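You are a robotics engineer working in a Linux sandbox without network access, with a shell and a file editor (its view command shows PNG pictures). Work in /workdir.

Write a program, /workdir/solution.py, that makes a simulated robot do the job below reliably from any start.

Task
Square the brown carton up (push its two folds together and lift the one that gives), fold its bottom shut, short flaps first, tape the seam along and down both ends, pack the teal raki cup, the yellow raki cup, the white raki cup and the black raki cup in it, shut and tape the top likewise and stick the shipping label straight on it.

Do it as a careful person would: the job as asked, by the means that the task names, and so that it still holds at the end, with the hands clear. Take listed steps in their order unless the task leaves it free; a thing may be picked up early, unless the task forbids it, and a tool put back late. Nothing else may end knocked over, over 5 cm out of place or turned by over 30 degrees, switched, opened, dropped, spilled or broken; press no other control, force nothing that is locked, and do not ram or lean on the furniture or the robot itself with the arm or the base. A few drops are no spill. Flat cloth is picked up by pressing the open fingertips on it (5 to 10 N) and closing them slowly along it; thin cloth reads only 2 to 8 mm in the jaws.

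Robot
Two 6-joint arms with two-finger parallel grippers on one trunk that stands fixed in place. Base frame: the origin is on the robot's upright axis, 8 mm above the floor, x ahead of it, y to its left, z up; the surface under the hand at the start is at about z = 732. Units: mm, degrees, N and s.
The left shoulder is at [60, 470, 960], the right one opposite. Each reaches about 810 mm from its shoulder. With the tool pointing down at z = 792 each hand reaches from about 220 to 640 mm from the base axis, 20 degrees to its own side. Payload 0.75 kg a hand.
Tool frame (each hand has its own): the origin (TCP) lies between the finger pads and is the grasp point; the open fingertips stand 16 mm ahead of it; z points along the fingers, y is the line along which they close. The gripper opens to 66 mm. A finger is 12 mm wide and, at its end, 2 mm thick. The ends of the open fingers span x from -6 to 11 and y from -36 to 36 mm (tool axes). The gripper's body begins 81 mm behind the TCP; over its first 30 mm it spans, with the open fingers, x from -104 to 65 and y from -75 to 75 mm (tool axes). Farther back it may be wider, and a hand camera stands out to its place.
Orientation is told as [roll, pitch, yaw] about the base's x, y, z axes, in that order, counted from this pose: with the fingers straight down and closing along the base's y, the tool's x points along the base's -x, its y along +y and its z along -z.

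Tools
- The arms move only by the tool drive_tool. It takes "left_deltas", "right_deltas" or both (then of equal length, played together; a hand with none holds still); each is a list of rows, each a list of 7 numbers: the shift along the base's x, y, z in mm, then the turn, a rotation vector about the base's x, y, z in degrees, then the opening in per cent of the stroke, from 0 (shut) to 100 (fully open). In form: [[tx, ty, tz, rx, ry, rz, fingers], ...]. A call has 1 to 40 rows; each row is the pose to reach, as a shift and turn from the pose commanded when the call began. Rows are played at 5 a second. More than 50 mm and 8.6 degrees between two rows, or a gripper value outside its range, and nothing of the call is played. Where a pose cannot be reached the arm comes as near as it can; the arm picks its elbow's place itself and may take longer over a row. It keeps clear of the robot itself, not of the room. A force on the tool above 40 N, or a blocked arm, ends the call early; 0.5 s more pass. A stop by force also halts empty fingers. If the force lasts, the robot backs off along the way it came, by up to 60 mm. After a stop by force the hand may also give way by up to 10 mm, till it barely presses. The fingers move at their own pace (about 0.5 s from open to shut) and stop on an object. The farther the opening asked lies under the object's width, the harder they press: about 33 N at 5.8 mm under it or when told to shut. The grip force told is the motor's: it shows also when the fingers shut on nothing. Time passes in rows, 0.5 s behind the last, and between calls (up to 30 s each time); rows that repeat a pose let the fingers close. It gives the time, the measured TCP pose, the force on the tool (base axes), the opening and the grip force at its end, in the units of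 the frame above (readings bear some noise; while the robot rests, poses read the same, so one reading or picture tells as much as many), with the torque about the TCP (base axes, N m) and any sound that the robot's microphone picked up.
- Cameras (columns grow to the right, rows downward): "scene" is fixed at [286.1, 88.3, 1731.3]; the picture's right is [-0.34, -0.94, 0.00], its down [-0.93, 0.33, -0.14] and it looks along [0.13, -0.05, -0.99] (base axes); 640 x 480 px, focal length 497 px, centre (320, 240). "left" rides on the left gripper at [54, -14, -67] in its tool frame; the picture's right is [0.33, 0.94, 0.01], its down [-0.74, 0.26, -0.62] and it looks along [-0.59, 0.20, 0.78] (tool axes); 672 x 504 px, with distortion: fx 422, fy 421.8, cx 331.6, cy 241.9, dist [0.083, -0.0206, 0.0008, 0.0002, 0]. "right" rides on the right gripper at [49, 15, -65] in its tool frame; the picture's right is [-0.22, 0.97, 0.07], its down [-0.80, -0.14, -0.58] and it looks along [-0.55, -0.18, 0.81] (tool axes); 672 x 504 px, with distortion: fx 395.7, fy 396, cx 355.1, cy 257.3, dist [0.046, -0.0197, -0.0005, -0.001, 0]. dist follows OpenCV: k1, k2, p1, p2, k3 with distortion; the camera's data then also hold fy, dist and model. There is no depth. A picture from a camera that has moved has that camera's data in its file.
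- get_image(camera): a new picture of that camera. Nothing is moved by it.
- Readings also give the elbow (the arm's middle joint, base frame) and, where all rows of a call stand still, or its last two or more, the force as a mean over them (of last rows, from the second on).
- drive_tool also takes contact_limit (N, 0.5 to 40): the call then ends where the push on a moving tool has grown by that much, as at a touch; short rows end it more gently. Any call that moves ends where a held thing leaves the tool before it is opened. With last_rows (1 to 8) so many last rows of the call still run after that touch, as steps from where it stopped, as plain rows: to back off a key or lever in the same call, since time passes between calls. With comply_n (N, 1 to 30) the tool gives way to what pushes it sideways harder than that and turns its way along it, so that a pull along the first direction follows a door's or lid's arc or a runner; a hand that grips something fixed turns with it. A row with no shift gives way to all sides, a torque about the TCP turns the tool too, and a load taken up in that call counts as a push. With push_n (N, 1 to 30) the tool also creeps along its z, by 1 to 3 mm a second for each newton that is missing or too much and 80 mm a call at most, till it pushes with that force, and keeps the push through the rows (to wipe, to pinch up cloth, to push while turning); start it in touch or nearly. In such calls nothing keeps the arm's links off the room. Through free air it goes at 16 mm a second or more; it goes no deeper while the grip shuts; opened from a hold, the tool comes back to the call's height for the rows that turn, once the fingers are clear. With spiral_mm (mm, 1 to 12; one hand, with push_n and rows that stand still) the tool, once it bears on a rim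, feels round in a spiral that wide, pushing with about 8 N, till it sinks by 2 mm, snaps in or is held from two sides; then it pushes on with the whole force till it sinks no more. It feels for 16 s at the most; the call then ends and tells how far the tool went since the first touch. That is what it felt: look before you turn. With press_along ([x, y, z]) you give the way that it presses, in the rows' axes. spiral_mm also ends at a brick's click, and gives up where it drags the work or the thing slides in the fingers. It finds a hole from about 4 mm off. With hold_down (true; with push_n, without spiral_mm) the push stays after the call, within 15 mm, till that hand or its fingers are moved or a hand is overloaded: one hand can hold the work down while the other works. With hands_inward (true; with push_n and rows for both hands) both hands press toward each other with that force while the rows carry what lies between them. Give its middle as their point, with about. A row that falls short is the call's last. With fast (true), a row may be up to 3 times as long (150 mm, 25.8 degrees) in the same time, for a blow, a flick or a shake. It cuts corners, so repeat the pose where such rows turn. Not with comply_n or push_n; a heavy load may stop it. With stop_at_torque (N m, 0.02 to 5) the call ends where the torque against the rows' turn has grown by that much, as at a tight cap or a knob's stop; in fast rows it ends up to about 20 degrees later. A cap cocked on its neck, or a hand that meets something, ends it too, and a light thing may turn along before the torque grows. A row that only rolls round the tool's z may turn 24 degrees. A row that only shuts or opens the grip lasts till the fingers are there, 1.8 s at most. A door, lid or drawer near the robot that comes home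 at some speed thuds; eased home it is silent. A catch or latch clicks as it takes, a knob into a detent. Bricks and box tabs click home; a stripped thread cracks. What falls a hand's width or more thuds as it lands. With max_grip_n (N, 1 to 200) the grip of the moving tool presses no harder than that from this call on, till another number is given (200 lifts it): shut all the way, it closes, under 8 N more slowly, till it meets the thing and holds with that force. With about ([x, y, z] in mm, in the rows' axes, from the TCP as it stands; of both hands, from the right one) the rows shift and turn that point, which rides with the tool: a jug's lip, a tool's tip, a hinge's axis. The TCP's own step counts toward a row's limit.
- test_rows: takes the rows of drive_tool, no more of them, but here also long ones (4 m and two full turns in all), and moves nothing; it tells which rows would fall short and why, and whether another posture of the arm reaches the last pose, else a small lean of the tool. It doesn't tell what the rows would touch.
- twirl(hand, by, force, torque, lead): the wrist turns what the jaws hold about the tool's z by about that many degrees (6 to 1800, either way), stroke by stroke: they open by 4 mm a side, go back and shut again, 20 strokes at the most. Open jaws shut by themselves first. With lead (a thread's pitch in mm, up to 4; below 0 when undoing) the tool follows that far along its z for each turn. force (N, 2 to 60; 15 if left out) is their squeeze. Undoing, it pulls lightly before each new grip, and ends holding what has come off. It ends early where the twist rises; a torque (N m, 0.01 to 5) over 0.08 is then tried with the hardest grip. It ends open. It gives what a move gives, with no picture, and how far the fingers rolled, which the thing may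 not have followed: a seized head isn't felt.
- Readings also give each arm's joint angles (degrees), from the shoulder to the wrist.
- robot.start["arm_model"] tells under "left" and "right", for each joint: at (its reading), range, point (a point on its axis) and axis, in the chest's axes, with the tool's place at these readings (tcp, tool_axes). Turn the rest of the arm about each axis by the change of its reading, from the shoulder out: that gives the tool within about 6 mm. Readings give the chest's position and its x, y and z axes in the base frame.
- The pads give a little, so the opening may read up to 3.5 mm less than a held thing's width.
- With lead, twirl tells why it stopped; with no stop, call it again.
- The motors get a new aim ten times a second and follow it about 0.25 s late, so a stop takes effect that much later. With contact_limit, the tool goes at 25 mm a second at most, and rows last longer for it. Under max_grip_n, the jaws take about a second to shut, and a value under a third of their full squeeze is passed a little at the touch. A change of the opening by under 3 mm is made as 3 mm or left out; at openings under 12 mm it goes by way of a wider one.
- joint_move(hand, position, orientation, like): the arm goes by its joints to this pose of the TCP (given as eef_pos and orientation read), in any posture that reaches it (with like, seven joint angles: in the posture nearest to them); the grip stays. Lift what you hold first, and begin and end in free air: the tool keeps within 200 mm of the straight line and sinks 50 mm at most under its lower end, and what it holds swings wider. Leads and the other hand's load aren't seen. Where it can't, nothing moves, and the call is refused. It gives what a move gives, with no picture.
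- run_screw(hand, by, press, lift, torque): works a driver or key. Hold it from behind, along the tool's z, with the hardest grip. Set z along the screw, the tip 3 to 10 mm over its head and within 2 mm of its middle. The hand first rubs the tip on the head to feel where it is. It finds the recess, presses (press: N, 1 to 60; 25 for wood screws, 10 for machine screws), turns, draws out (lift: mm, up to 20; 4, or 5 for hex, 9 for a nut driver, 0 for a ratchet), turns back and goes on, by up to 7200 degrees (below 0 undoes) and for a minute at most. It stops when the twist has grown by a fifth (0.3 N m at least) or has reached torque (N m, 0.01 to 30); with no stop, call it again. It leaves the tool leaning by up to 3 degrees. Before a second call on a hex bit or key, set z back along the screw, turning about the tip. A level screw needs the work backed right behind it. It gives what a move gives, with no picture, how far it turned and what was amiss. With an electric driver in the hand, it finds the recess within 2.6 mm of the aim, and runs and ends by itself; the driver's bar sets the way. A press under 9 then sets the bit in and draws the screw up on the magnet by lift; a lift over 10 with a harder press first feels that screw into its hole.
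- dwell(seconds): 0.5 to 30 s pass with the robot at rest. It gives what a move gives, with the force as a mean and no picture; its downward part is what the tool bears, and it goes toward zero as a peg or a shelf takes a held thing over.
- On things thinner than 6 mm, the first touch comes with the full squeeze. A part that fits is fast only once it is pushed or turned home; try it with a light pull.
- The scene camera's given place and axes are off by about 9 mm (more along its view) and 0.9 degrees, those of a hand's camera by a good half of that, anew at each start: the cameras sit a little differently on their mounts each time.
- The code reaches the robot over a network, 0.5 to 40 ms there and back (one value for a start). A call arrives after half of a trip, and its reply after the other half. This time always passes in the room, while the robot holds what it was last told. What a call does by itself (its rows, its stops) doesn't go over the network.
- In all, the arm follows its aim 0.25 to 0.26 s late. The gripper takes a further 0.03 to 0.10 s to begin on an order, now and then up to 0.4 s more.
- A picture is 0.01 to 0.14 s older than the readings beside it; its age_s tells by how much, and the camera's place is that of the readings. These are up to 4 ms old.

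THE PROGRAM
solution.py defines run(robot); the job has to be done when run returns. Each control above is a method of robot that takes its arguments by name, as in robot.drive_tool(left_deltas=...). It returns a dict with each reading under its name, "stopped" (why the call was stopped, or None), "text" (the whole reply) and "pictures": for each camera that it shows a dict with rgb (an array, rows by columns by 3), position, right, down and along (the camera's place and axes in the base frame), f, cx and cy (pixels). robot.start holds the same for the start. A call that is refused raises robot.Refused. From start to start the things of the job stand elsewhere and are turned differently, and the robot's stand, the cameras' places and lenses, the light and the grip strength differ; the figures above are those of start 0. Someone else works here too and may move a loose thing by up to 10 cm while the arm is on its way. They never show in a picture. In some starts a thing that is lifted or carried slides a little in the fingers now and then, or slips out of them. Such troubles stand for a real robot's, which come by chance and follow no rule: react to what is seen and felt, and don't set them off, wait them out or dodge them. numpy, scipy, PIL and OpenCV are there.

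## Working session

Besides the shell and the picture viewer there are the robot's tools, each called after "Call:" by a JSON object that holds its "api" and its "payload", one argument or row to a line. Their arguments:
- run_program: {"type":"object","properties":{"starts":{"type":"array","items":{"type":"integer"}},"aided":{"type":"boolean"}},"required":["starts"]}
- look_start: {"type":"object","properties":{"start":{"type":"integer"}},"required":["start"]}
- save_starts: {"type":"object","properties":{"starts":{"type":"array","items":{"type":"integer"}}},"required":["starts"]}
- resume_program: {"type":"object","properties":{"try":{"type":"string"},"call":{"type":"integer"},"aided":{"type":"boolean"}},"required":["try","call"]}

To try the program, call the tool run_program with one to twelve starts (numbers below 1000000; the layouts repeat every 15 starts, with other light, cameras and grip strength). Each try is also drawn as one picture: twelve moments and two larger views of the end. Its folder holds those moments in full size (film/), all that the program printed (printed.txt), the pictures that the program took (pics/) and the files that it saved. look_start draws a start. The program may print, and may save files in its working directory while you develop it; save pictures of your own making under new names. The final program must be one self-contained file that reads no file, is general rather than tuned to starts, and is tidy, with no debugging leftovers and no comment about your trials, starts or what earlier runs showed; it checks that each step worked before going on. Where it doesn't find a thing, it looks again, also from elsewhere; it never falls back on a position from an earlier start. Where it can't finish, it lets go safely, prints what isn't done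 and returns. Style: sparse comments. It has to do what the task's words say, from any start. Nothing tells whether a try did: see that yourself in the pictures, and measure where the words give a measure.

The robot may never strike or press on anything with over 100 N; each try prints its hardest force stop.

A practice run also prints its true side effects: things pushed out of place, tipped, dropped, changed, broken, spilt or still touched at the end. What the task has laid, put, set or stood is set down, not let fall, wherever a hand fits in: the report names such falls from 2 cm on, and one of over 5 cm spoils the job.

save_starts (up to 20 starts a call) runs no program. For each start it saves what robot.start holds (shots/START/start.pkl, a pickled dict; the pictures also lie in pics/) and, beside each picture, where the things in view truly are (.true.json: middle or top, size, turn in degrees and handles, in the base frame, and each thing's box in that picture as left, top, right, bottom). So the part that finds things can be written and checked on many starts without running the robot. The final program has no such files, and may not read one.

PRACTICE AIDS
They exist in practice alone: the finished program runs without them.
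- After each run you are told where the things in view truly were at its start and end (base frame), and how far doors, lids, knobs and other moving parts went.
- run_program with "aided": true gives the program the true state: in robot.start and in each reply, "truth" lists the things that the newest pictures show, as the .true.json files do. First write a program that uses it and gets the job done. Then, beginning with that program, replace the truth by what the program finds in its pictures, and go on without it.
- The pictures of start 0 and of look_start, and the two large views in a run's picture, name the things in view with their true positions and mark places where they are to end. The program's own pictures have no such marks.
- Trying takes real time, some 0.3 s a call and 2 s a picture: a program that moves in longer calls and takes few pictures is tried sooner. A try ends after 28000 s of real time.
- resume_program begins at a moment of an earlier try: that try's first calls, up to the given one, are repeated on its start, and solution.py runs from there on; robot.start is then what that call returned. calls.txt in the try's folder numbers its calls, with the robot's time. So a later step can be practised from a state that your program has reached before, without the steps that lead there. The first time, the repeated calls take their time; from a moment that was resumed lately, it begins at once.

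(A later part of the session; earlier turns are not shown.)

View /workdir/view/a.png

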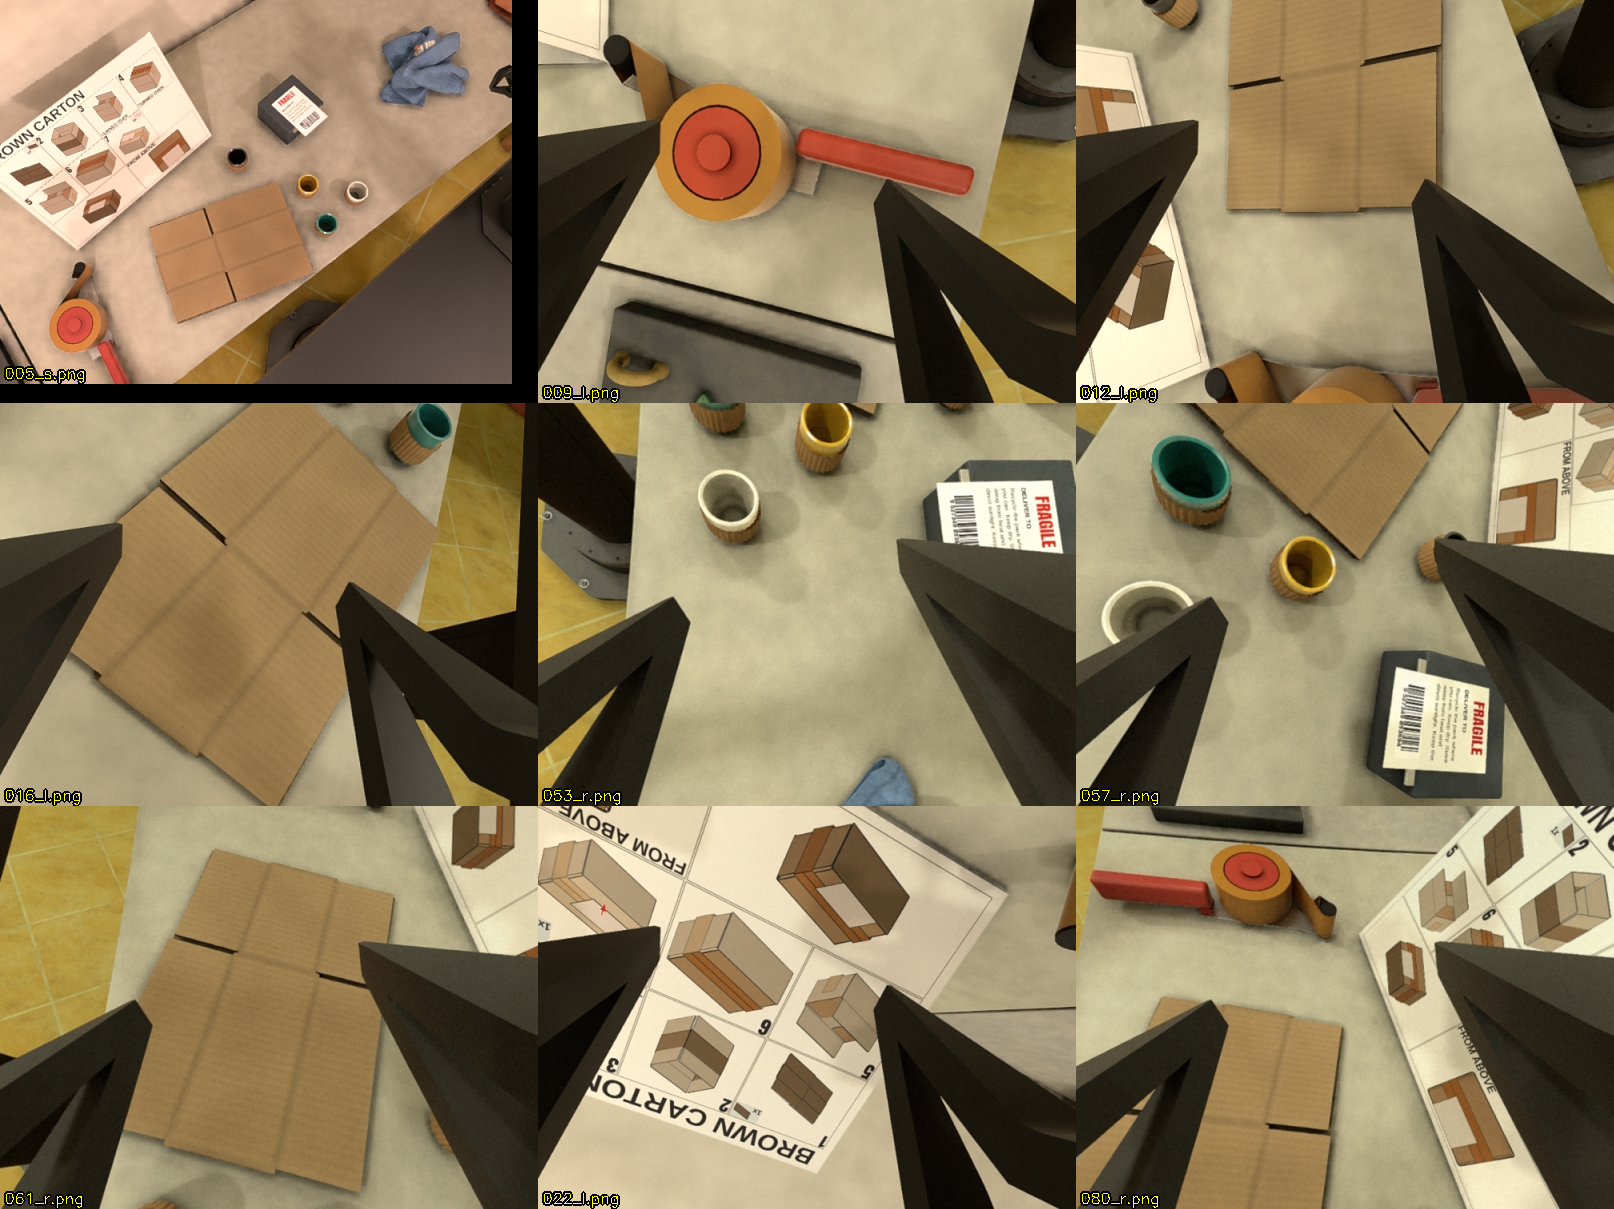

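Call:
{"api": "run_program", "payload": {
  "starts": [0,1,2,4,5,6,8,9,10,11,12,13],
  "aided": true
}}

```text
start 0: the program ran to its end; ended at 203 s after 101 calls; force stops 0; side effects: none; picture: runs/064_start0/film.png
truly, at the start (base frame, mm): teal raki cup middle [612.0, 187.0, 757.0], turned 126.0 degrees; brown carton inside top [422.0, 334.0, 805.0], turned -112.0 degrees; yellow raki cup middle [536.0, -60.0, 757.0], turned 58.0 degrees; white raki cup middle [313.0, -170.0, 757.0], turned 67.0 degrees; black raki cup middle [346.0, 64.0, 757.0], turned 167.0 degrees; shipping label middle [425.0, -184.0, 807.0], turned -102.0 degrees; brown carton back wall middle [406.0, 189.0, 742.0], turned to 178.0 degrees (shut 90.0, open 0.0); brown carton back bottom flap middle [331.0, 220.0, 742.0], turned to 0.0 degrees (shut 90.0, open 0.0); brown carton left wall middle [469.0, 342.0, 740.0], turned to 2.0 degrees (shut 90.0, open 0.0); brown carton right wall middle [397.0, 166.0, 736.0], turned to 2.0 degrees (shut 90.0, open 0.0); brown carton back top flap middle [482.0, 158.0, 742.0], turned to 0.0 degrees (shut 90.0, open 0.0); brown carton front bottom flap middle [384.0, 349.0, 734.0], turned to 0.0 degrees (shut 90.0, open 0.0); brown carton left bottom flap middle [397.0, 371.0, 740.0], turned to 0.0 degrees (shut 90.0, open 0.0); brown carton right bottom flap middle [325.0, 195.0, 736.0], turned to -0.0 degrees (shut 90.0, open 0.0); brown carton front top flap middle [534.0, 288.0, 734.0], turned to 0.0 degrees (shut 90.0, open 0.0); brown carton left top flap middle [540.0, 313.0, 740.0], turned to 0.0 degrees (shut 90.0, open 0.0)
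truly, at the end (base frame, mm): teal raki cup middle [612.0, 187.0, 757.0], turned 126.0 degrees; brown carton inside top [422.0, 334.0, 805.0], turned -112.0 degrees; yellow raki cup middle [536.0, -60.0, 757.0], turned 58.0 degrees; white raki cup middle [313.0, -170.0, 757.0], turned 67.0 degrees; black raki cup middle [346.0, 64.0, 757.0], turned 167.0 degrees; shipping label middle [425.0, -184.0, 807.0], turned -102.0 degrees; red tape gun middle [480.0, 525.0, 761.0], turned 58.0 degrees; blue t-shirt middle [509.0, -494.0, 758.0], its own corners (two of the hem, then the upper outer ends) [[454.0, -517.0, 737.0], [479.0, -470.0, 734.0], [519.0, -527.0, 733.0], [506.0, -348.0, 739.0]], the middle of its top edge [548.0, -455.0, 734.0], 20% lying open; brown carton left bottom flap middle [397.0, 371.0, 740.0], turned to 0.0 degrees (shut 90.0, open 0.0); brown carton front bottom flap middle [384.0, 349.0, 734.0], turned to 0.0 degrees (shut 90.0, open 0.0); brown carton left wall middle [469.0, 342.0, 740.0], turned to 2.0 degrees (shut 90.0, open 0.0); brown carton back bottom flap middle [331.0, 220.0, 742.0], turned to 0.0 degrees (shut 90.0, open 0.0); slate slab middle [426.0, 798.0, 744.0], turned -89.0 degrees; brown carton left top flap middle [540.0, 313.0, 740.0], turned to 0.0 degrees (shut 90.0, open 0.0)
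truly, parts that move: brown carton back wall turns from 90 (shut) to 0 (open) degrees: 178 at the start, 178 to 178 on the way, 178 at the end; brown carton back bottom flap turns from 90 (shut) to 0 (open) degrees: 0 at the start, 0 to 0 on the way, 0 at the end; brown carton left wall turns from 90 (shut) to 0 (open) degrees: 2 at the start, 2 to 2 on the way, 2 at the end; brown carton right wall turns from 90 (shut) to 0 (open) degrees: 2 at the start, 2 to 2 on the way, 2 at the end; brown carton back top flap turns from 90 (shut) to 0 (open) degrees: 0 at the start, 0 to 0 on the way, 0 at the end; brown carton front bottom flap turns from 90 (shut) to 0 (open) degrees: 0 at the start, 0 to 0 on the way, 0 at the end; brown carton left bottom flap turns from 90 (shut) to 0 (open) degrees: 0 at the start, 0 to 0 on the way, 0 at the end; brown carton right bottom flap turns from 90 (shut) to 0 (open) degrees: -0 at the start, -0 to -0 on the way, -0 at the end

start 1: the program ran to its end; ended at 200 s after 99 calls; force stops 0; side effects: none; picture: runs/064_start1/film.png
truly, at the start (base frame, mm): teal raki cup middle [432.0, -163.0, 759.0], turned 63.0 degrees; brown carton inside top [460.0, 289.0, 808.0], turned -108.0 degrees; yellow raki cup middle [378.0, 8.0, 759.0], turned -8.0 degrees; white raki cup middle [311.0, -171.0, 759.0], turned 150.0 degrees; black raki cup middle [465.0, -69.0, 759.0], turned 8.0 degrees; shipping label middle [581.0, -146.0, 809.0], turned -113.0 degrees; label feeder middle [605.0, -157.0, 772.0], turned -113.0 degrees; brown carton back bottom flap middle [378.0, 168.0, 745.0], turned to 0.0 degrees (shut 90.0, open 0.0); brown carton right bottom flap middle [374.0, 143.0, 738.0], turned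 to -0.0 degrees (shut 90.0, open 0.0); brown carton right wall middle [448.0, 119.0, 738.0], turned to 2.0 degrees (shut 90.0, open 0.0); brown carton right top flap middle [522.0, 96.0, 738.0], turned to -0.0 degrees (shut 90.0, open 0.0); brown carton back wall middle [456.0, 143.0, 745.0], turned to 178.0 degrees (shut 90.0, open 0.0); brown carton back top flap middle [533.0, 119.0, 745.0], turned to 0.0 degrees (shut 90.0, open 0.0); brown carton front bottom flap middle [421.0, 301.0, 736.0], turned to 0.0 degrees (shut 90.0, open 0.0); brown carton left bottom flap middle [432.0, 324.0, 742.0], turned to 0.0 degrees (shut 90.0, open 0.0); brown carton left wall middle [506.0, 301.0, 742.0], turned to 2.0 degrees (shut 90.0, open 0.0)
truly, at the end (base frame, mm): brown carton middle [498.0, 277.0, 736.0], turned -108.0 degrees; teal raki cup middle [432.0, -163.0, 759.0], turned 63.0 degrees; brown carton inside top [460.0, 289.0, 808.0], turned -108.0 degrees; yellow raki cup middle [378.0, 8.0, 759.0], turned -8.0 degrees; white raki cup middle [311.0, -171.0, 759.0], turned 150.0 degrees; black raki cup middle [465.0, -69.0, 759.0], turned 8.0 degrees; shipping label middle [581.0, -146.0, 809.0], turned -113.0 degrees; red tape gun middle [423.0, 497.0, 763.0], turned 18.0 degrees; brown carton left bottom flap middle [432.0, 324.0, 742.0], turned to 0.0 degrees (shut 90.0, open 0.0); loop handle middle [500.0, 710.0, 775.0], turned 4.0 degrees; blue t-shirt middle [566.0, -540.0, 761.0], its own corners (two of the hem, then the upper outer ends) [[512.0, -567.0, 740.0], [535.0, -519.0, 736.0], [577.0, -573.0, 735.0], [555.0, -395.0, 741.0]], the middle of its top edge [603.0, -500.0, 736.0], 20% lying open; slate slab middle [416.0, 746.0, 747.0], turned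 -86.0 degrees; brown carton front bottom flap middle [421.0, 301.0, 736.0], turned to 0.0 degrees (shut 90.0, open 0.0); brown carton left wall middle [506.0, 301.0, 742.0], turned to 2.0 degrees (shut 90.0, open 0.0)
truly, parts that move: brown carton back bottom flap turns from 90 (shut) to 0 (open) degrees: 0 at the start, 0 to 0 on the way, 0 at the end; brown carton right bottom flap turns from 90 (shut) to 0 (open) degrees: -0 at the start, -0 to -0 on the way, -0 at the end; brown carton right wall turns from 90 (shut) to 0 (open) degrees: 2 at the start, 2 to 2 on the way, 2 at the end; brown carton right top flap turns from 90 (shut) to 0 (open) degrees: -0 at the start, -0 to -0 on the way, -0 at the end; brown carton back wall turns from 90 (shut) to 0 (open) degrees: 178 at the start, 178 to 178 on the way, 178 at the end; brown carton back top flap turns from 90 (shut) to 0 (open) degrees: 0 at the start, 0 to 0 on the way, 0 at the end; brown carton front bottom flap turns from 90 (shut) to 0 (open) degrees: 0 at the start, 0 to 0 on the way, 0 at the end; brown carton left bottom flap turns from 90 (shut) to 0 (open) degrees: 0 at the start, 0 to 0 on the way, 0 at the end

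start 2: the program ran to its end; ended at 195 s after 97 calls; force stops 0; side effects: none; picture: runs/064_start2/film.png
truly, at the start (base frame, mm): teal raki cup middle [293.0, -21.0, 759.0], turned 92.0 degrees; brown carton inside top [313.0, 206.0, 807.0], turned -17.0 degrees; yellow raki cup middle [289.0, 56.0, 759.0], turned -7.0 degrees; white raki cup middle [538.0, -15.0, 759.0], turned -163.0 degrees; black raki cup middle [279.0, -201.0, 759.0], turned -142.0 degrees; shipping label middle [467.0, -158.0, 809.0], turned -69.0 degrees; brown carton left bottom flap middle [278.0, 177.0, 742.0], turned to 0.0 degrees (shut 90.0, open 0.0); blue t-shirt middle [401.0, -504.0, 760.0], its own corners (two of the hem, then the upper outer ends) [[345.0, -524.0, 739.0], [373.0, -479.0, 735.0], [408.0, -538.0, 735.0], [408.0, -359.0, 741.0]], the middle of its top edge [443.0, -469.0, 735.0], 20% lying open; brown carton front bottom flap middle [301.0, 166.0, 735.0], turned to -0.0 degrees (shut 90.0, open 0.0); brown carton left wall middle [301.0, 252.0, 742.0], turned to 2.0 degrees (shut 90.0, open 0.0); folded orange t-shirt middle [318.0, -895.0, 765.0], turned -92.0 degrees; brown carton back bottom flap middle [435.0, 126.0, 744.0], turned to 0.0 degrees (shut 90.0, open 0.0); brown carton back wall middle [459.0, 204.0, 744.0], turned to 178.0 degrees (shut 90.0, open 0.0); brown carton left top flap middle [323.0, 326.0, 742.0], turned to 0.0 degrees (shut 90.0, open 0.0); folded orange t-shirt middle [327.0, -891.0, 744.0], turned -95.0 degrees; brown carton front top flap middle [348.0, 322.0, 735.0], turned to -0.0 degrees (shut 90.0, open 0.0)
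truly, at the end (base frame, mm): teal raki cup middle [293.0, -21.0, 759.0], turned 92.0 degrees; brown carton inside top [313.0, 206.0, 807.0], turned -17.0 degrees; yellow raki cup middle [289.0, 56.0, 759.0], turned -7.0 degrees; white raki cup middle [538.0, -15.0, 759.0], turned -163.0 degrees; black raki cup middle [279.0, -201.0, 759.0], turned -142.0 degrees; shipping label middle [467.0, -158.0, 809.0], turned -69.0 degrees; blue t-shirt middle [401.0, -504.0, 760.0], its own corners (two of the hem, then the upper outer ends) [[345.0, -524.0, 739.0], [373.0, -479.0, 735.0], [408.0, -538.0, 735.0], [408.0, -359.0, 741.0]], the middle of its top edge [443.0, -469.0, 735.0], 20% lying open; red tape gun middle [444.0, 459.0, 763.0], turned -43.0 degrees; brown carton left top flap middle [323.0, 326.0, 742.0], turned to 0.0 degrees (shut 90.0, open 0.0); brown carton front top flap middle [348.0, 322.0, 735.0], turned to -0.0 degrees (shut 90.0, open 0.0); brown carton left wall middle [301.0, 252.0, 742.0], turned to 2.0 degrees (shut 90.0, open 0.0); slate slab middle [410.0, 790.0, 746.0], turned -93.0 degrees; brown carton back top flap middle [482.0, 282.0, 744.0], turned to 0.0 degrees (shut 90.0, open 0.0); clay rosette middle [329.0, 834.0, 762.0], turned -93.0 degrees; loop handle middle [489.0, 806.0, 773.0], turned 1.0 degrees
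truly, parts that move: brown carton left bottom flap turns from 90 (shut) to 0 (open) degrees: 0 at the start, 0 to 0 on the way, 0 at the end; brown carton front bottom flap turns from 90 (shut) to 0 (open) degrees: -0 at the start, -0 to -0 on the way, -0 at the end; brown carton left wall turns from 90 (shut) to 0 (open) degrees: 2 at the start, 2 to 2 on the way, 2 at the end; brown carton back bottom flap turns from 90 (shut) to 0 (open) degrees: 0 at the start, 0 to 0 on the way, 0 at the end; brown carton back wall turns from 90 (shut) to 0 (open) degrees: 178 at the start, 178 to 178 on the way, 178 at the end; brown carton left top flap turns from 90 (shut) to 0 (open) degrees: 0 at the start, 0 to 0 on the way, 0 at the end; brown carton front top flap turns from 90 (shut) to 0 (open) degrees: -0 at the start, -0 to -0 on the way, -0 at the end; brown carton back top flap turns from 90 (shut) to 0 (open) degrees: 0 at the start, 0 to 0 on the way, 0 at the end

start 4: the program ran to its end; ended at 204 s after 103 calls; force stops 0; side effects: none; picture: runs/064_start4/film.png
truly, at the start (base frame, mm): brown carton middle [362.0, 152.0, 734.0], turned -87.0 degrees; teal raki cup middle [313.0, -239.0, 757.0], turned 135.0 degrees; brown carton inside top [322.0, 150.0, 805.0], turned -87.0 degrees; yellow raki cup middle [393.0, -349.0, 757.0], turned -101.0 degrees; white raki cup middle [561.0, -103.0, 757.0], turned 135.0 degrees; black raki cup middle [435.0, -173.0, 757.0], turned -135.0 degrees; shipping label middle [575.0, -321.0, 807.0], turned -57.0 degrees; brown carton back wall middle [370.0, 12.0, 743.0], turned to 178.0 degrees (shut 90.0, open 0.0); brown carton back bottom flap middle [289.0, 8.0, 743.0], turned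 to 0.0 degrees (shut 90.0, open 0.0); brown carton right wall middle [371.0, -13.0, 736.0], turned to 2.0 degrees (shut 90.0, open 0.0); brown carton back top flap middle [451.0, 17.0, 743.0], turned to 0.0 degrees (shut 90.0, open 0.0); brown carton left wall middle [361.0, 177.0, 740.0], turned to 2.0 degrees (shut 90.0, open 0.0); brown carton front bottom flap middle [281.0, 148.0, 734.0], turned to 0.0 degrees (shut 90.0, open 0.0); brown carton left bottom flap middle [283.0, 173.0, 740.0], turned to 0.0 degrees (shut 90.0, open 0.0); brown carton right top flap middle [449.0, -8.0, 736.0], turned to -0.0 degrees (shut 90.0, open 0.0); brown carton front top flap middle [443.0, 157.0, 734.0], turned to 0.0 degrees (shut 90.0, open 0.0)
truly, at the end (base frame, mm): brown carton middle [362.0, 152.0, 734.0], turned -87.0 degrees; brown carton inside top [322.0, 150.0, 805.0], turned -87.0 degrees; yellow raki cup middle [393.0, -349.0, 757.0], turned -101.0 degrees; shipping label middle [575.0, -321.0, 807.0], turned -57.0 degrees; red tape gun middle [404.0, 389.0, 761.0], turned 14.0 degrees; blue t-shirt middle [577.0, -654.0, 758.0], its own corners (two of the hem, then the upper outer ends) [[525.0, -683.0, 738.0], [545.0, -634.0, 734.0], [590.0, -687.0, 733.0], [559.0, -510.0, 739.0]], the middle of its top edge [612.0, -612.0, 734.0], 20% lying open
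truly, parts that move: brown carton back wall turns from 90 (shut) to 0 (open) degrees: 178 at the start, 178 to 178 on the way, 178 at the end; brown carton back bottom flap turns from 90 (shut) to 0 (open) degrees: 0 at the start, 0 to 0 on the way, 0 at the end; brown carton right wall turns from 90 (shut) to 0 (open) degrees: 2 at the start, 2 to 2 on the way, 2 at the end; brown carton back top flap turns from 90 (shut) to 0 (open) degrees: 0 at the start, 0 to 0 on the way, 0 at the end; brown carton left wall turns from 90 (shut) to 0 (open) degrees: 2 at the start, 2 to 2 on the way, 2 at the end; brown carton front bottom flap turns from 90 (shut) to 0 (open) degrees: 0 at the start, 0 to 0 on the way, 0 at the end; brown carton left bottom flap turns from 90 (shut) to 0 (open) degrees: 0 at the start, 0 to 0 on the way, 0 at the end; brown carton right top flap turns from 90 (shut) to 0 (open) degrees: -0 at the start, -0 to -0 on the way, -0 at the end

start 5: the program ran to its end; ended at 203 s after 104 calls; force stops 0; side effects: none; picture: runs/064_start5/film.png
truly, at the start (base frame, mm): teal raki cup middle [298.0, -161.0, 764.0], turned 113.0 degrees; brown carton inside top [340.0, -22.0, 812.0], turned 21.0 degrees; yellow raki cup middle [400.0, -148.0, 764.0], turned -28.0 degrees; white raki cup middle [349.0, -213.0, 764.0], turned 1.0 degrees; black raki cup middle [569.0, -76.0, 764.0], turned 83.0 degrees; shipping label middle [517.0, -218.0, 814.0], turned -75.0 degrees; brown carton left wall middle [302.0, 6.0, 746.0], turned to 2.0 degrees (shut 90.0, open 0.0); brown carton left top flap middle [274.0, 78.0, 746.0], turned to 0.0 degrees (shut 90.0, open 0.0); brown carton front top flap middle [296.0, 91.0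, 740.0], turned to -0.0 degrees (shut 90.0, open 0.0); brown carton left bottom flap middle [330.0, -67.0, 746.0], turned to 0.0 degrees (shut 90.0, open 0.0); brown carton front bottom flap middle [355.0, -61.0, 740.0], turned to -0.0 degrees (shut 90.0, open 0.0); label feeder middle [542.0, -211.0, 776.0], turned -75.0 degrees; blue t-shirt middle [499.0, -577.0, 765.0], its own corners (two of the hem, then the upper outer ends) [[446.0, -605.0, 744.0], [467.0, -556.0, 740.0], [511.0, -610.0, 739.0], [485.0, -432.0, 745.0]], the middle of its top edge [535.0, -536.0, 740.0], 20% lying open; brown carton back wall middle [456.0, 65.0, 749.0], turned to 178.0 degrees (shut 90.0, open 0.0); brown carton back top flap middle [427.0, 141.0, 749.0], turned to 0.0 degrees (shut 90.0, open 0.0); brown carton back bottom flap middle [485.0, -11.0, 749.0], turned to 0.0 degrees (shut 90.0, open 0.0)
truly, at the end (base frame, mm): teal raki cup middle [298.0, -161.0, 764.0], turned 113.0 degrees; brown carton inside top [340.0, -22.0, 812.0], turned 21.0 degrees; yellow raki cup middle [400.0, -148.0, 764.0], turned -28.0 degrees; white raki cup middle [349.0, -213.0, 764.0], turned 1.0 degrees; black raki cup middle [569.0, -76.0, 764.0], turned 83.0 degrees; shipping label middle [517.0, -218.0, 814.0], turned -75.0 degrees; clay leaf middle [325.0, 668.0, 767.0], turned -85.0 degrees; clay rosette middle [247.0, 661.0, 767.0], turned -85.0 degrees; loop handle middle [404.0, 675.0, 779.0], turned 5.0 degrees; red tape gun middle [395.0, 367.0, 767.0], turned -32.0 degrees; blue t-shirt middle [499.0, -577.0, 765.0], its own corners (two of the hem, then the upper outer ends) [[446.0, -605.0, 744.0], [467.0, -556.0, 740.0], [511.0, -610.0, 739.0], [485.0, -432.0, 745.0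]], the middle of its top edge [535.0, -536.0, 740.0], 20% lying open; slate slab middle [322.0, 706.0, 751.0], turned -85.0 degrees; clay leaf middle [319.0, 743.0, 767.0], turned -85.0 degrees; clay rosette middle [240.0, 736.0, 767.0], turned -85.0 degrees
truly, parts that move: brown carton left wall turns from 90 (shut) to 0 (open) degrees: 2 at the start, 2 to 2 on the way, 2 at the end; brown carton left top flap turns from 90 (shut) to 0 (open) degrees: 0 at the start, 0 to 0 on the way, 0 at the end; brown carton front top flap turns from 90 (shut) to 0 (open) degrees: -0 at the start, -0 to -0 on the way, -0 at the end; brown carton left bottom flap turns from 90 (shut) to 0 (open) degrees: 0 at the start, 0 to 0 on the way, 0 at the end; brown carton front bottom flap turns from 90 (shut) to 0 (open) degrees: -0 at the start, -0 to -0 on the way, -0 at the end; brown carton back wall turns from 90 (shut) to 0 (open) degrees: 178 at the start, 178 to 178 on the way, 178 at the end; brown carton back top flap turns from 90 (shut) to 0 (open) degrees: 0 at the start, 0 to 0 on the way, 0 at the end; brown carton back bottom flap turns from 90 (shut) to 0 (open) degrees: 0 at the start, 0 to 0 on the way, 0 at the end

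start 6: the program ran to its end; ended at 199 s after 96 calls; force stops 0; side effects: none; picture: runs/064_start6/film.png
truly, at the start (base frame, mm): brown carton middle [390.0, 214.0, 749.0], turned -59.0 degrees; teal raki cup middle [431.0, -74.0, 773.0], turned -154.0 degrees; brown carton inside top [356.0, 194.0, 821.0], turned -59.0 degrees; yellow raki cup middle [589.0, -26.0, 773.0], turned -177.0 degrees; white raki cup middle [358.0, -27.0, 773.0], turned 64.0 degrees; black raki cup middle [519.0, -14.0, 773.0], turned 145.0 degrees; shipping label middle [560.0, -167.0, 823.0], turned -120.0 degrees; brown carton left wall middle [377.0, 236.0, 756.0], turned to 2.0 degrees (shut 90.0, open 0.0); brown carton left bottom flap middle [311.0, 195.0, 756.0], turned to 0.0 degrees (shut 90.0, open 0.0); brown carton front bottom flap middle [320.0, 172.0, 749.0], turned to -0.0 degrees (shut 90.0, open 0.0); brown carton left top flap middle [443.0, 276.0, 756.0], turned to 0.0 degrees (shut 90.0, open 0.0); brown carton front top flap middle [459.0, 257.0, 749.0], turned to -0.0 degrees (shut 90.0, open 0.0); brown carton back wall middle [463.0, 95.0, 758.0], turned to 178.0 degrees (shut 90.0, open 0.0); brown carton back bottom flap middle [394.0, 53.0, 758.0], turned to 0.0 degrees (shut 90.0, open 0.0); brown carton back top flap middle [532.0, 137.0, 758.0], turned to 0.0 degrees (shut 90.0, open 0.0); label feeder middle [583.0, -180.0, 785.0], turned -120.0 degrees
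truly, at the end (base frame, mm): teal raki cup middle [431.0, -74.0, 773.0], turned -154.0 degrees; brown carton inside top [356.0, 194.0, 821.0], turned -59.0 degrees; yellow raki cup middle [589.0, -26.0, 773.0], turned -177.0 degrees; white raki cup middle [358.0, -27.0, 773.0], turned 64.0 degrees; black raki cup middle [519.0, -14.0, 773.0], turned 145.0 degrees; shipping label middle [560.0, -167.0, 823.0], turned -120.0 degrees; blue t-shirt middle [509.0, -532.0, 774.0], its own corners (two of the hem, then the upper outer ends) [[454.0, -555.0, 753.0], [479.0, -509.0, 749.0], [518.0, -566.0, 749.0], [507.0, -386.0, 755.0]], the middle of its top edge [548.0, -494.0, 749.0], 20% lying open; red tape gun middle [506.0, 506.0, 776.0], turned -6.0 degrees; brown carton left top flap middle [443.0, 276.0, 756.0], turned to 0.0 degrees (shut 90.0, open 0.0); slate slab middle [437.0, 760.0, 760.0], turned -90.0 degrees; brown carton left wall middle [377.0, 236.0, 756.0], turned to 2.0 degrees (shut 90.0, open 0.0); brown carton front top flap middle [459.0, 257.0, 749.0], turned to -0.0 degrees (shut 90.0, open 0.0); brown carton left bottom flap middle [311.0, 195.0, 756.0], turned to 0.0 degrees (shut 90.0, open 0.0)
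truly, parts that move: brown carton left wall turns from 90 (shut) to 0 (open) degrees: 2 at the start, 2 to 2 on the way, 2 at the end; brown carton left bottom flap turns from 90 (shut) to 0 (open) degrees: 0 at the start, 0 to 0 on the way, 0 at the end; brown carton front bottom flap turns from 90 (shut) to 0 (open) degrees: -0 at the start, -0 to -0 on the way, -0 at the end; brown carton left top flap turns from 90 (shut) to 0 (open) degrees: 0 at the start, 0 to 0 on the way, 0 at the end; brown carton front top flap turns from 90 (shut) to 0 (open) degrees: -0 at the start, -0 to -0 on the way, -0 at the end; brown carton back wall turns from 90 (shut) to 0 (open) degrees: 178 at the start, 178 to 178 on the way, 178 at the end; brown carton back bottom flap turns from 90 (shut) to 0 (open) degrees: 0 at the start, 0 to 0 on the way, 0 at the end; brown carton back top flap turns from 90 (shut) to 0 (open) degrees: 0 at the start, 0 to 0 on the way, 0 at the end

start 8: the program ran to its end; ended at 199 s after 100 calls; force stops 0; side effects: none; picture: runs/064_start8/film.png
truly, at the start (base frame, mm): teal raki cup middle [452.0, -6.0, 772.0], turned 129.0 degrees; brown carton inside top [460.0, 280.0, 819.0], turned -110.0 degrees; yellow raki cup middle [489.0, -66.0, 772.0], turned 131.0 degrees; white raki cup middle [411.0, -99.0, 772.0], turned 158.0 degrees; black raki cup middle [325.0, -15.0, 772.0], turned -65.0 degrees; shipping label middle [525.0, -204.0, 821.0], turned -90.0 degrees; brown carton right wall middle [441.0, 111.0, 750.0], turned to 2.0 degrees (shut 90.0, open 0.0); brown carton right bottom flap middle [368.0, 138.0, 750.0], turned to -0.0 degrees (shut 90.0, open 0.0); brown carton back wall middle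 [450.0, 135.0, 756.0], turned to 178.0 degrees (shut 90.0, open 0.0); label feeder middle [551.0, -205.0, 783.0], turned -90.0 degrees; brown carton back bottom flap middle [373.0, 163.0, 756.0], turned to 0.0 degrees (shut 90.0, open 0.0); brown carton right top flap middle [514.0, 85.0, 750.0], turned to -0.0 degrees (shut 90.0, open 0.0); brown carton back top flap middle [526.0, 108.0, 756.0], turned to 0.0 degrees (shut 90.0, open 0.0); brown carton front bottom flap middle [421.0, 294.0, 748.0], turned to 0.0 degrees (shut 90.0, open 0.0); brown carton left bottom flap middle [433.0, 317.0, 754.0], turned to 0.0 degrees (shut 90.0, open 0.0); brown carton left wall middle [506.0, 290.0, 754.0], turned to 2.0 degrees (shut 90.0, open 0.0)
truly, at the end (base frame, mm): teal raki cup middle [452.0, -6.0, 772.0], turned 129.0 degrees; brown carton inside top [460.0, 280.0, 819.0], turned -110.0 degrees; yellow raki cup middle [489.0, -66.0, 772.0], turned 131.0 degrees; white raki cup middle [411.0, -99.0, 772.0], turned 158.0 degrees; black raki cup middle [325.0, -15.0, 772.0], turned -65.0 degrees; shipping label middle [525.0, -204.0, 821.0], turned -90.0 degrees; red tape gun middle [467.0, 542.0, 775.0], turned 16.0 degrees; blue t-shirt middle [554.0, -512.0, 772.0], its own corners (two of the hem, then the upper outer ends) [[500.0, -537.0, 751.0], [524.0, -489.0, 748.0], [564.0, -545.0, 747.0], [548.0, -366.0, 753.0]], the middle of its top edge [592.0, -472.0, 748.0], 20% lying open; brown carton left bottom flap middle [433.0, 317.0, 754.0], turned to 0.0 degrees (shut 90.0, open 0.0); brown carton front bottom flap middle [421.0, 294.0, 748.0], turned to 0.0 degrees (shut 90.0, open 0.0); slate slab middle [444.0, 778.0, 759.0], turned -88.0 degrees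; brown carton left wall middle [506.0, 290.0, 754.0], turned to 2.0 degrees (shut 90.0, open 0.0)
truly, parts that move: brown carton right wall turns from 90 (shut) to 0 (open) degrees: 2 at the start, 2 to 2 on the way, 2 at the end; brown carton right bottom flap turns from 90 (shut) to 0 (open) degrees: -0 at the start, -0 to -0 on the way, -0 at the end; brown carton back wall turns from 90 (shut) to 0 (open) degrees: 178 at the start, 178 to 178 on the way, 178 at the end; brown carton back bottom flap turns from 90 (shut) to 0 (open) degrees: 0 at the start, 0 to 0 on the way, 0 at the end; brown carton right top flap turns from 90 (shut) to 0 (open) degrees: -0 at the start, -0 to -0 on the way, -0 at the end; brown carton back top flap turns from 90 (shut) to 0 (open) degrees: 0 at the start, 0 to 0 on the way, 0 at the end; brown carton front bottom flap turns from 90 (shut) to 0 (open) degrees: 0 at the start, 0 to 0 on the way, 0 at the end; brown carton left bottom flap turns from 90 (shut) to 0 (open) degrees: 0 at the start, 0 to 0 on the way, 0 at the end

start 9: the program ran to its end; ended at 198 s after 98 calls; force stops 0; side effects: none; picture: runs/064_start9/film.png
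truly, at the start (base frame, mm): brown carton middle [360.0, 185.0, 736.0], turned -86.0 degrees; teal raki cup middle [441.0, -218.0, 759.0], turned -174.0 degrees; brown carton inside top [321.0, 182.0, 808.0], turned -86.0 degrees; yellow raki cup middle [533.0, -28.0, 759.0], turned -179.0 degrees; white raki cup middle [356.0, -90.0, 759.0], turned -73.0 degrees; black raki cup middle [349.0, -220.0, 759.0], turned -17.0 degrees; shipping label middle [546.0, -266.0, 809.0], turned -91.0 degrees; brown carton back wall middle [370.0, 45.0, 745.0], turned to 178.0 degrees (shut 90.0, open 0.0); brown carton back bottom flap middle [289.0, 39.0, 745.0], turned to 0.0 degrees (shut 90.0, open 0.0); brown carton left wall middle [358.0, 210.0, 742.0], turned to 2.0 degrees (shut 90.0, open 0.0); brown carton front bottom flap middle [279.0, 179.0, 736.0], turned to 0.0 degrees (shut 90.0, open 0.0); brown carton left bottom flap middle [281.0, 204.0, 742.0], turned to 0.0 degrees (shut 90.0, open 0.0); brown carton right wall middle [372.0, 20.0, 738.0], turned to 2.0 degrees (shut 90.0, open 0.0); brown carton right bottom flap middle [295.0, 15.0, 738.0], turned to -0.0 degrees (shut 90.0, open 0.0); brown carton back top flap middle [451.0, 51.0, 745.0], turned to 0.0 degrees (shut 90.0, open 0.0); brown carton left top flap middle [436.0, 215.0, 742.0], turned to 0.0 degrees (shut 90.0, open 0.0)
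truly, at the end (base frame, mm): teal raki cup middle [441.0, -218.0, 759.0], turned -174.0 degrees; brown carton inside top [321.0, 182.0, 808.0], turned -86.0 degrees; yellow raki cup middle [533.0, -28.0, 759.0], turned -179.0 degrees; white raki cup middle [356.0, -90.0, 759.0], turned -73.0 degrees; black raki cup middle [349.0, -220.0, 759.0], turned -17.0 degrees; shipping label middle [546.0, -266.0, 809.0], turned -91.0 degrees; clay rosette middle [299.0, 645.0, 761.0], turned -85.0 degrees; red tape gun middle [399.0, 427.0, 763.0], turned -5.0 degrees; clay leaf middle [385.0, 653.0, 762.0], turned -85.0 degrees; loop handle middle [471.0, 661.0, 772.0], turned 5.0 degrees; clay rosette middle [291.0, 725.0, 761.0], turned -85.0 degrees; slate slab middle [381.0, 693.0, 746.0], turned -85.0 degrees; blue t-shirt middle [564.0, -588.0, 761.0], its own corners (two of the hem, then the upper outer ends) [[511.0, -616.0, 740.0], [532.0, -567.0, 736.0], [576.0, -621.0, 735.0], [549.0, -443.0, 741.0]], the middle of its top edge [600.0, -547.0, 736.0], 20% lying open; loop handle middle [464.0, 741.0, 772.0], turned 5.0 degrees; brown carton left wall middle [358.0, 210.0, 742.0], turned to 2.0 degrees (shut 90.0, open 0.0); brown carton left bottom flap middle [281.0, 204.0, 742.0], turned to 0.0 degrees (shut 90.0, open 0.0)
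truly, parts that move: brown carton back wall turns from 90 (shut) to 0 (open) degrees: 178 at the start, 178 to 178 on the way, 178 at the end; brown carton back bottom flap turns from 90 (shut) to 0 (open) degrees: 0 at the start, 0 to 0 on the way, 0 at the end; brown carton left wall turns from 90 (shut) to 0 (open) degrees: 2 at the start, 2 to 2 on the way, 2 at the end; brown carton front bottom flap turns from 90 (shut) to 0 (open) degrees: 0 at the start, 0 to 0 on the way, 0 at the end; brown carton left bottom flap turns from 90 (shut) to 0 (open) degrees: 0 at the start, 0 to 0 on the way, 0 at the end; brown carton right wall turns from 90 (shut) to 0 (open) degrees: 2 at the start, 2 to 2 on the way, 2 at the end; brown carton right bottom flap turns from 90 (shut) to 0 (open) degrees: -0 at the start, -0 to -0 on the way, -0 at the end; brown carton back top flap turns from 90 (shut) to 0 (open) degrees: 0 at the start, 0 to 0 on the way, 0 at the end

start 10: the program ran to its end; ended at 197 s after 99 calls; force stops 0; side effects: none; picture: runs/064_start10/film.png
truly, at the start (base frame, mm): brown carton middle [445.0, 216.0, 736.0], turned -46.0 degrees; teal raki cup middle [511.0, -132.0, 759.0], turned 174.0 degrees; brown carton inside top [416.0, 189.0, 808.0], turned -46.0 degrees; yellow raki cup middle [383.0, -344.0, 759.0], turned 33.0 degrees; white raki cup middle [429.0, -16.0, 759.0], turned -61.0 degrees; black raki cup middle [330.0, -137.0, 759.0], turned 114.0 degrees; shipping label middle [552.0, -290.0, 810.0], turned -76.0 degrees; label feeder middle [578.0, -284.0, 772.0], turned -76.0 degrees; brown carton left bottom flap middle [372.0, 181.0, 743.0], turned to 0.0 degrees (shut 90.0, open 0.0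); brown carton front bottom flap middle [386.0, 160.0, 736.0], turned to -0.0 degrees (shut 90.0, open 0.0); brown carton back bottom flap middle [483.0, 59.0, 745.0], turned to 0.0 degrees (shut 90.0, open 0.0); brown carton right bottom flap middle [503.0, 43.0, 739.0], turned to -0.0 degrees (shut 90.0, open 0.0); brown carton left wall middle [428.0, 234.0, 743.0], turned to 2.0 degrees (shut 90.0, open 0.0); brown carton back wall middle [542.0, 115.0, 745.0], turned to 178.0 degrees (shut 90.0, open 0.0); brown carton left top flap middle [484.0, 288.0, 743.0], turned to 0.0 degrees (shut 90.0, open 0.0); brown carton front top flap middle [504.0, 272.0, 736.0], turned to -0.0 degrees (shut 90.0, open 0.0)
truly, at the end (base frame, mm): teal raki cup middle [511.0, -132.0, 759.0], turned 174.0 degrees; brown carton inside top [416.0, 189.0, 808.0], turned -46.0 degrees; yellow raki cup middle [383.0, -344.0, 759.0], turned 33.0 degrees; white raki cup middle [429.0, -16.0, 759.0], turned -61.0 degrees; black raki cup middle [330.0, -137.0, 759.0], turned 114.0 degrees; shipping label middle [552.0, -290.0, 810.0], turned -76.0 degrees; blue t-shirt middle [490.0, -612.0, 761.0], its own corners (two of the hem, then the upper outer ends) [[433.0, -629.0, 740.0], [463.0, -585.0, 736.0], [496.0, -646.0, 736.0], [503.0, -466.0, 742.0]], the middle of its top edge [533.0, -578.0, 736.0], 20% lying open; red tape gun middle [559.0, 462.0, 763.0], turned -11.0 degrees; brown carton left top flap middle [484.0, 288.0, 743.0], turned to 0.0 degrees (shut 90.0, open 0.0); brown carton left wall middle [428.0, 234.0, 743.0], turned to 2.0 degrees (shut 90.0, open 0.0); brown carton front top flap middle [504.0, 272.0, 736.0], turned to -0.0 degrees (shut 90.0, open 0.0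)
truly, parts that move: brown carton left bottom flap turns from 90 (shut) to 0 (open) degrees: 0 at the start, 0 to 0 on the way, 0 at the end; brown carton front bottom flap turns from 90 (shut) to 0 (open) degrees: -0 at the start, -0 to -0 on the way, -0 at the end; brown carton back bottom flap turns from 90 (shut) to 0 (open) degrees: 0 at the start, 0 to 0 on the way, 0 at the end; brown carton right bottom flap turns from 90 (shut) to 0 (open) degrees: -0 at the start, -0 to -0 on the way, -0 at the end; brown carton left wall turns from 90 (shut) to 0 (open) degrees: 2 at the start, 2 to 2 on the way, 2 at the end; brown carton back wall turns from 90 (shut) to 0 (open) degrees: 178 at the start, 178 to 178 on the way, 178 at the end; brown carton left top flap turns from 90 (shut) to 0 (open) degrees: 0 at the start, 0 to 0 on the way, 0 at the end; brown carton front top flap turns from 90 (shut) to 0 (open) degrees: -0 at the start, -0 to -0 on the way, -0 at the end

start 11: the program ran to its end; ended at 202 s after 102 calls; force stops 0; side effects: none; picture: runs/064_start11/film.png
truly, at the start (base frame, mm): brown carton middle [459.0, 250.0, 747.0], turned -61.0 degrees; teal raki cup middle [561.0, -29.0, 770.0], turned -171.0 degrees; brown carton inside top [424.0, 231.0, 818.0], turned -61.0 degrees; yellow raki cup middle [312.0, 23.0, 770.0], turned -32.0 degrees; white raki cup middle [291.0, -247.0, 770.0], turned -114.0 degrees; black raki cup middle [327.0, -100.0, 770.0], turned -91.0 degrees; shipping label middle [521.0, -149.0, 820.0], turned -108.0 degrees; brown carton left bottom flap middle [379.0, 234.0, 753.0], turned to 0.0 degrees (shut 90.0, open 0.0); brown carton front bottom flap middle [388.0, 210.0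, 747.0], turned to 0.0 degrees (shut 90.0, open 0.0); brown carton left wall middle [446.0, 272.0, 753.0], turned to 2.0 degrees (shut 90.0, open 0.0); brown carton back bottom flap middle [456.0, 88.0, 756.0], turned to 0.0 degrees (shut 90.0, open 0.0); brown carton left top flap middle [514.0, 310.0, 753.0], turned to 0.0 degrees (shut 90.0, open 0.0); brown carton back wall middle [527.0, 128.0, 756.0], turned to 178.0 degrees (shut 90.0, open 0.0); brown carton front top flap middle [530.0, 290.0, 747.0], turned to 0.0 degrees (shut 90.0, open 0.0); label feeder middle [546.0, -158.0, 782.0], turned -108.0 degrees; brown carton right bottom flap middle [472.0, 68.0, 749.0], turned to -0.0 degrees (shut 90.0, open 0.0)
truly, at the end (base frame, mm): brown carton middle [459.0, 250.0, 747.0], turned -61.0 degrees; teal raki cup middle [561.0, -29.0, 770.0], turned -171.0 degrees; brown carton inside top [424.0, 231.0, 818.0], turned -61.0 degrees; yellow raki cup middle [312.0, 23.0, 770.0], turned -32.0 degrees; white raki cup middle [291.0, -247.0, 770.0], turned -114.0 degrees; black raki cup middle [327.0, -100.0, 770.0], turned -91.0 degrees; shipping label middle [521.0, -149.0, 820.0], turned -108.0 degrees; clay rosette middle [340.0, 671.0, 775.0], turned -90.0 degrees; blue t-shirt middle [474.0, -583.0, 771.0], its own corners (two of the hem, then the upper outer ends) [[419.0, -605.0, 751.0], [445.0, -559.0, 747.0], [483.0, -616.0, 746.0], [473.0, -437.0, 752.0]], the middle of its top edge [514.0, -545.0, 747.0], 20% lying open; clay leaf middle [415.0, 671.0, 774.0], turned -90.0 degrees; loop handle middle [489.0, 670.0, 786.0], turned 0.0 degrees; red tape gun middle [499.0, 453.0, 774.0], turned -14.0 degrees; slate slab middle [415.0, 710.0, 758.0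], turned -90.0 degrees; clay leaf middle [415.0, 750.0, 774.0], turned -90.0 degrees; loop handle middle [490.0, 750.0, 786.0], turned 0.0 degrees; brown carton left wall middle [446.0, 272.0, 753.0], turned to 2.0 degrees (shut 90.0, open 0.0)
truly, parts that move: brown carton left bottom flap turns from 90 (shut) to 0 (open) degrees: 0 at the start, 0 to 0 on the way, 0 at the end; brown carton front bottom flap turns from 90 (shut) to 0 (open) degrees: 0 at the start, 0 to 0 on the way, 0 at the end; brown carton left wall turns from 90 (shut) to 0 (open) degrees: 2 at the start, 2 to 2 on the way, 2 at the end; brown carton back bottom flap turns from 90 (shut) to 0 (open) degrees: 0 at the start, 0 to 0 on the way, 0 at the end; brown carton left top flap turns from 90 (shut) to 0 (open) degrees: 0 at the start, 0 to 0 on the way, 0 at the end; brown carton back wall turns from 90 (shut) to 0 (open) degrees: 178 at the start, 178 to 178 on the way, 178 at the end; brown carton front top flap turns from 90 (shut) to 0 (open) degrees: 0 at the start, 0 to 0 on the way, 0 at the end; brown carton right bottom flap turns from 90 (shut) to 0 (open) degrees: -0 at the start, -0 to -0 on the way, -0 at the end

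start 12: the program ran to its end; ended at 200 s after 99 calls; force stops 0; side effects: none; picture: runs/064_start12/film.png
truly, at the start (base frame, mm): teal raki cup middle [409.0, -262.0, 759.0], turned -95.0 degrees; brown carton inside top [466.0, 252.0, 808.0], turned -114.0 degrees; yellow raki cup middle [411.0, -135.0, 759.0], turned 41.0 degrees; white raki cup middle [419.0, -71.0, 759.0], turned 65.0 degrees; black raki cup middle [302.0, -256.0, 759.0], turned -63.0 degrees; shipping label middle [578.0, -192.0, 809.0], turned -95.0 degrees; brown carton back bottom flap middle [371.0, 142.0, 745.0], turned to 0.0 degrees (shut 90.0, open 0.0); brown carton right bottom flap middle [364.0, 117.0, 738.0], turned to -0.0 degrees (shut 90.0, open 0.0); brown carton back wall middle [445.0, 108.0, 745.0], turned to 178.0 degrees (shut 90.0, open 0.0); brown carton right wall middle [435.0, 85.0, 738.0], turned to 2.0 degrees (shut 90.0, open 0.0); brown carton front bottom flap middle [428.0, 269.0, 736.0], turned to -0.0 degrees (shut 90.0, open 0.0); label feeder middle [604.0, -195.0, 772.0], turned -95.0 degrees; brown carton back top flap middle [519.0, 75.0, 745.0], turned to 0.0 degrees (shut 90.0, open 0.0); brown carton left bottom flap middle [442.0, 290.0, 742.0], turned to 0.0 degrees (shut 90.0, open 0.0); brown carton left wall middle [513.0, 259.0, 742.0], turned to 2.0 degrees (shut 90.0, open 0.0); brown carton front top flap middle [577.0, 202.0, 736.0], turned to -0.0 degrees (shut 90.0, open 0.0)
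truly, at the end (base frame, mm): brown carton middle [502.0, 236.0, 736.0], turned -114.0 degrees; teal raki cup middle [409.0, -262.0, 759.0], turned -95.0 degrees; brown carton inside top [466.0, 252.0, 808.0], turned -114.0 degrees; yellow raki cup middle [411.0, -135.0, 759.0], turned 41.0 degrees; white raki cup middle [419.0, -71.0, 759.0], turned 65.0 degrees; black raki cup middle [302.0, -256.0, 759.0], turned -63.0 degrees; shipping label middle [578.0, -192.0, 809.0], turned -95.0 degrees; red tape gun middle [446.0, 446.0, 763.0], turned 20.0 degrees; blue t-shirt middle [516.0, -578.0, 761.0], its own corners (two of the hem, then the upper outer ends) [[461.0, -601.0, 740.0], [487.0, -555.0, 736.0], [526.0, -612.0, 735.0], [515.0, -433.0, 741.0]], the middle of its top edge [556.0, -540.0, 736.0], 20% lying open; brown carton left bottom flap middle [442.0, 290.0, 742.0], turned to 0.0 degrees (shut 90.0, open 0.0); brown carton front bottom flap middle [428.0, 269.0, 736.0], turned to -0.0 degrees (shut 90.0, open 0.0)
truly, parts that move: brown carton back bottom flap turns from 90 (shut) to 0 (open) degrees: 0 at the start, 0 to 0 on the way, 0 at the end; brown carton right bottom flap turns from 90 (shut) to 0 (open) degrees: -0 at the start, -0 to -0 on the way, -0 at the end; brown carton back wall turns from 90 (shut) to 0 (open) degrees: 178 at the start, 178 to 178 on the way, 178 at the end; brown carton right wall turns from 90 (shut) to 0 (open) degrees: 2 at the start, 2 to 2 on the way, 2 at the end; brown carton front bottom flap turns from 90 (shut) to 0 (open) degrees: -0 at the start, -0 to -0 on the way, -0 at the end; brown carton back top flap turns from 90 (shut) to 0 (open) degrees: 0 at the start, 0 to 0 on the way, 0 at the end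; brown carton left bottom flap turns from 90 (shut) to 0 (open) degrees: 0 at the start, 0 to 0 on the way, 0 at the end; brown carton left wall turns from 90 (shut) to 0 (open) degrees: 2 at the start, 2 to 2 on the way, 2 at the end

start 13: the program ran to its end; ended at 192 s after 94 calls; force stops 0; side effects: none; picture: runs/064_start13/film.png
truly, at the start (base frame, mm): brown carton middle [475.0, 282.0, 746.0], turned -79.0 degrees; teal raki cup middle [433.0, -301.0, 770.0], turned 134.0 degrees; brown carton inside top [437.0, 274.0, 818.0], turned -79.0 degrees; yellow raki cup middle [517.0, 2.0, 770.0], turned -104.0 degrees; white raki cup middle [355.0, -33.0, 770.0], turned -45.0 degrees; black raki cup middle [342.0, 139.0, 770.0], turned 177.0 degrees; shipping label middle [603.0, -181.0, 820.0], turned -103.0 degrees; brown carton back bottom flap middle [423.0, 129.0, 755.0], turned to 0.0 degrees (shut 90.0, open 0.0); brown carton front bottom flap middle [396.0, 266.0, 746.0], turned to -0.0 degrees (shut 90.0, open 0.0); brown carton left bottom flap middle [395.0, 292.0, 752.0], turned to 0.0 degrees (shut 90.0, open 0.0); brown carton back wall middle [503.0, 145.0, 755.0], turned to 178.0 degrees (shut 90.0, open 0.0); brown carton left wall middle [471.0, 307.0, 752.0], turned to 2.0 degrees (shut 90.0, open 0.0); brown carton back top flap middle [582.0, 161.0, 755.0], turned to 0.0 degrees (shut 90.0, open 0.0); brown carton left top flap middle [547.0, 322.0, 752.0], turned to 0.0 degrees (shut 90.0, open 0.0); brown carton front top flap middle [555.0, 298.0, 746.0], turned to -0.0 degrees (shut 90.0, open 0.0); blue t-shirt middle [554.0, -578.0, 771.0], its own corners (two of the hem, then the upper outer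 ends) [[500.0, -602.0, 750.0], [525.0, -555.0, 746.0], [564.0, -611.0, 745.0], [550.0, -432.0, 751.0]], the middle of its top edge [593.0, -539.0, 746.0], 20% lying open
truly, at the end (base frame, mm): teal raki cup middle [433.0, -301.0, 770.0], turned 134.0 degrees; brown carton inside top [437.0, 274.0, 818.0], turned -79.0 degrees; yellow raki cup middle [517.0, 2.0, 770.0], turned -104.0 degrees; white raki cup middle [355.0, -33.0, 770.0], turned -45.0 degrees; black raki cup middle [342.0, 139.0, 770.0], turned 177.0 degrees; shipping label middle [603.0, -181.0, 820.0], turned -103.0 degrees; red tape gun middle [492.0, 480.0, 773.0], turned 13.0 degrees; clay rosette middle [448.0, 676.0, 774.0], turned -74.0 degrees; brown carton left bottom flap middle [395.0, 292.0, 752.0], turned to 0.0 degrees (shut 90.0, open 0.0); blue t-shirt middle [554.0, -578.0, 771.0], its own corners (two of the hem, then the upper outer ends) [[500.0, -602.0, 750.0], [525.0, -555.0, 746.0], [564.0, -611.0, 745.0], [550.0, -432.0, 751.0]], the middle of its top edge [593.0, -539.0, 746.0], 20% lying open; clay rosette middle [426.0, 749.0, 774.0], turned -74.0 degrees; brown carton left wall middle [471.0, 307.0, 752.0], turned to 2.0 degrees (shut 90.0, open 0.0); clay leaf middle [521.0, 698.0, 775.0], turned -74.0 degrees; brown carton front bottom flap middle [396.0, 266.0, 746.0], turned to -0.0 degrees (shut 90.0, open 0.0); slate slab middle [510.0, 734.0, 758.0], turned -74.0 degrees; clay leaf middle [500.0, 771.0, 775.0], turned -74.0 degrees
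truly, parts that move: brown carton back bottom flap turns from 90 (shut) to 0 (open) degrees: 0 at the start, 0 to 0 on the way, 0 at the end; brown carton front bottom flap turns from 90 (shut) to 0 (open) degrees: -0 at the start, -0 to -0 on the way, -0 at the end; brown carton left bottom flap turns from 90 (shut) to 0 (open) degrees: 0 at the start, 0 to 0 on the way, 0 at the end; brown carton back wall turns from 90 (shut) to 0 (open) degrees: 178 at the start, 178 to 178 on the way, 178 at the end; brown carton left wall turns from 90 (shut) to 0 (open) degrees: 2 at the start, 2 to 2 on the way, 2 at the end; brown carton back top flap turns from 90 (shut) to 0 (open) degrees: 0 at the start, 0 to 0 on the way, 0 at the end; brown carton left top flap turns from 90 (shut) to 0 (open) degrees: 0 at the start, 0 to 0 on the way, 0 at the end; brown carton front top flap turns from 90 (shut) to 0 (open) degrees: -0 at the start, -0 to -0 on the way, -0 at the end
```

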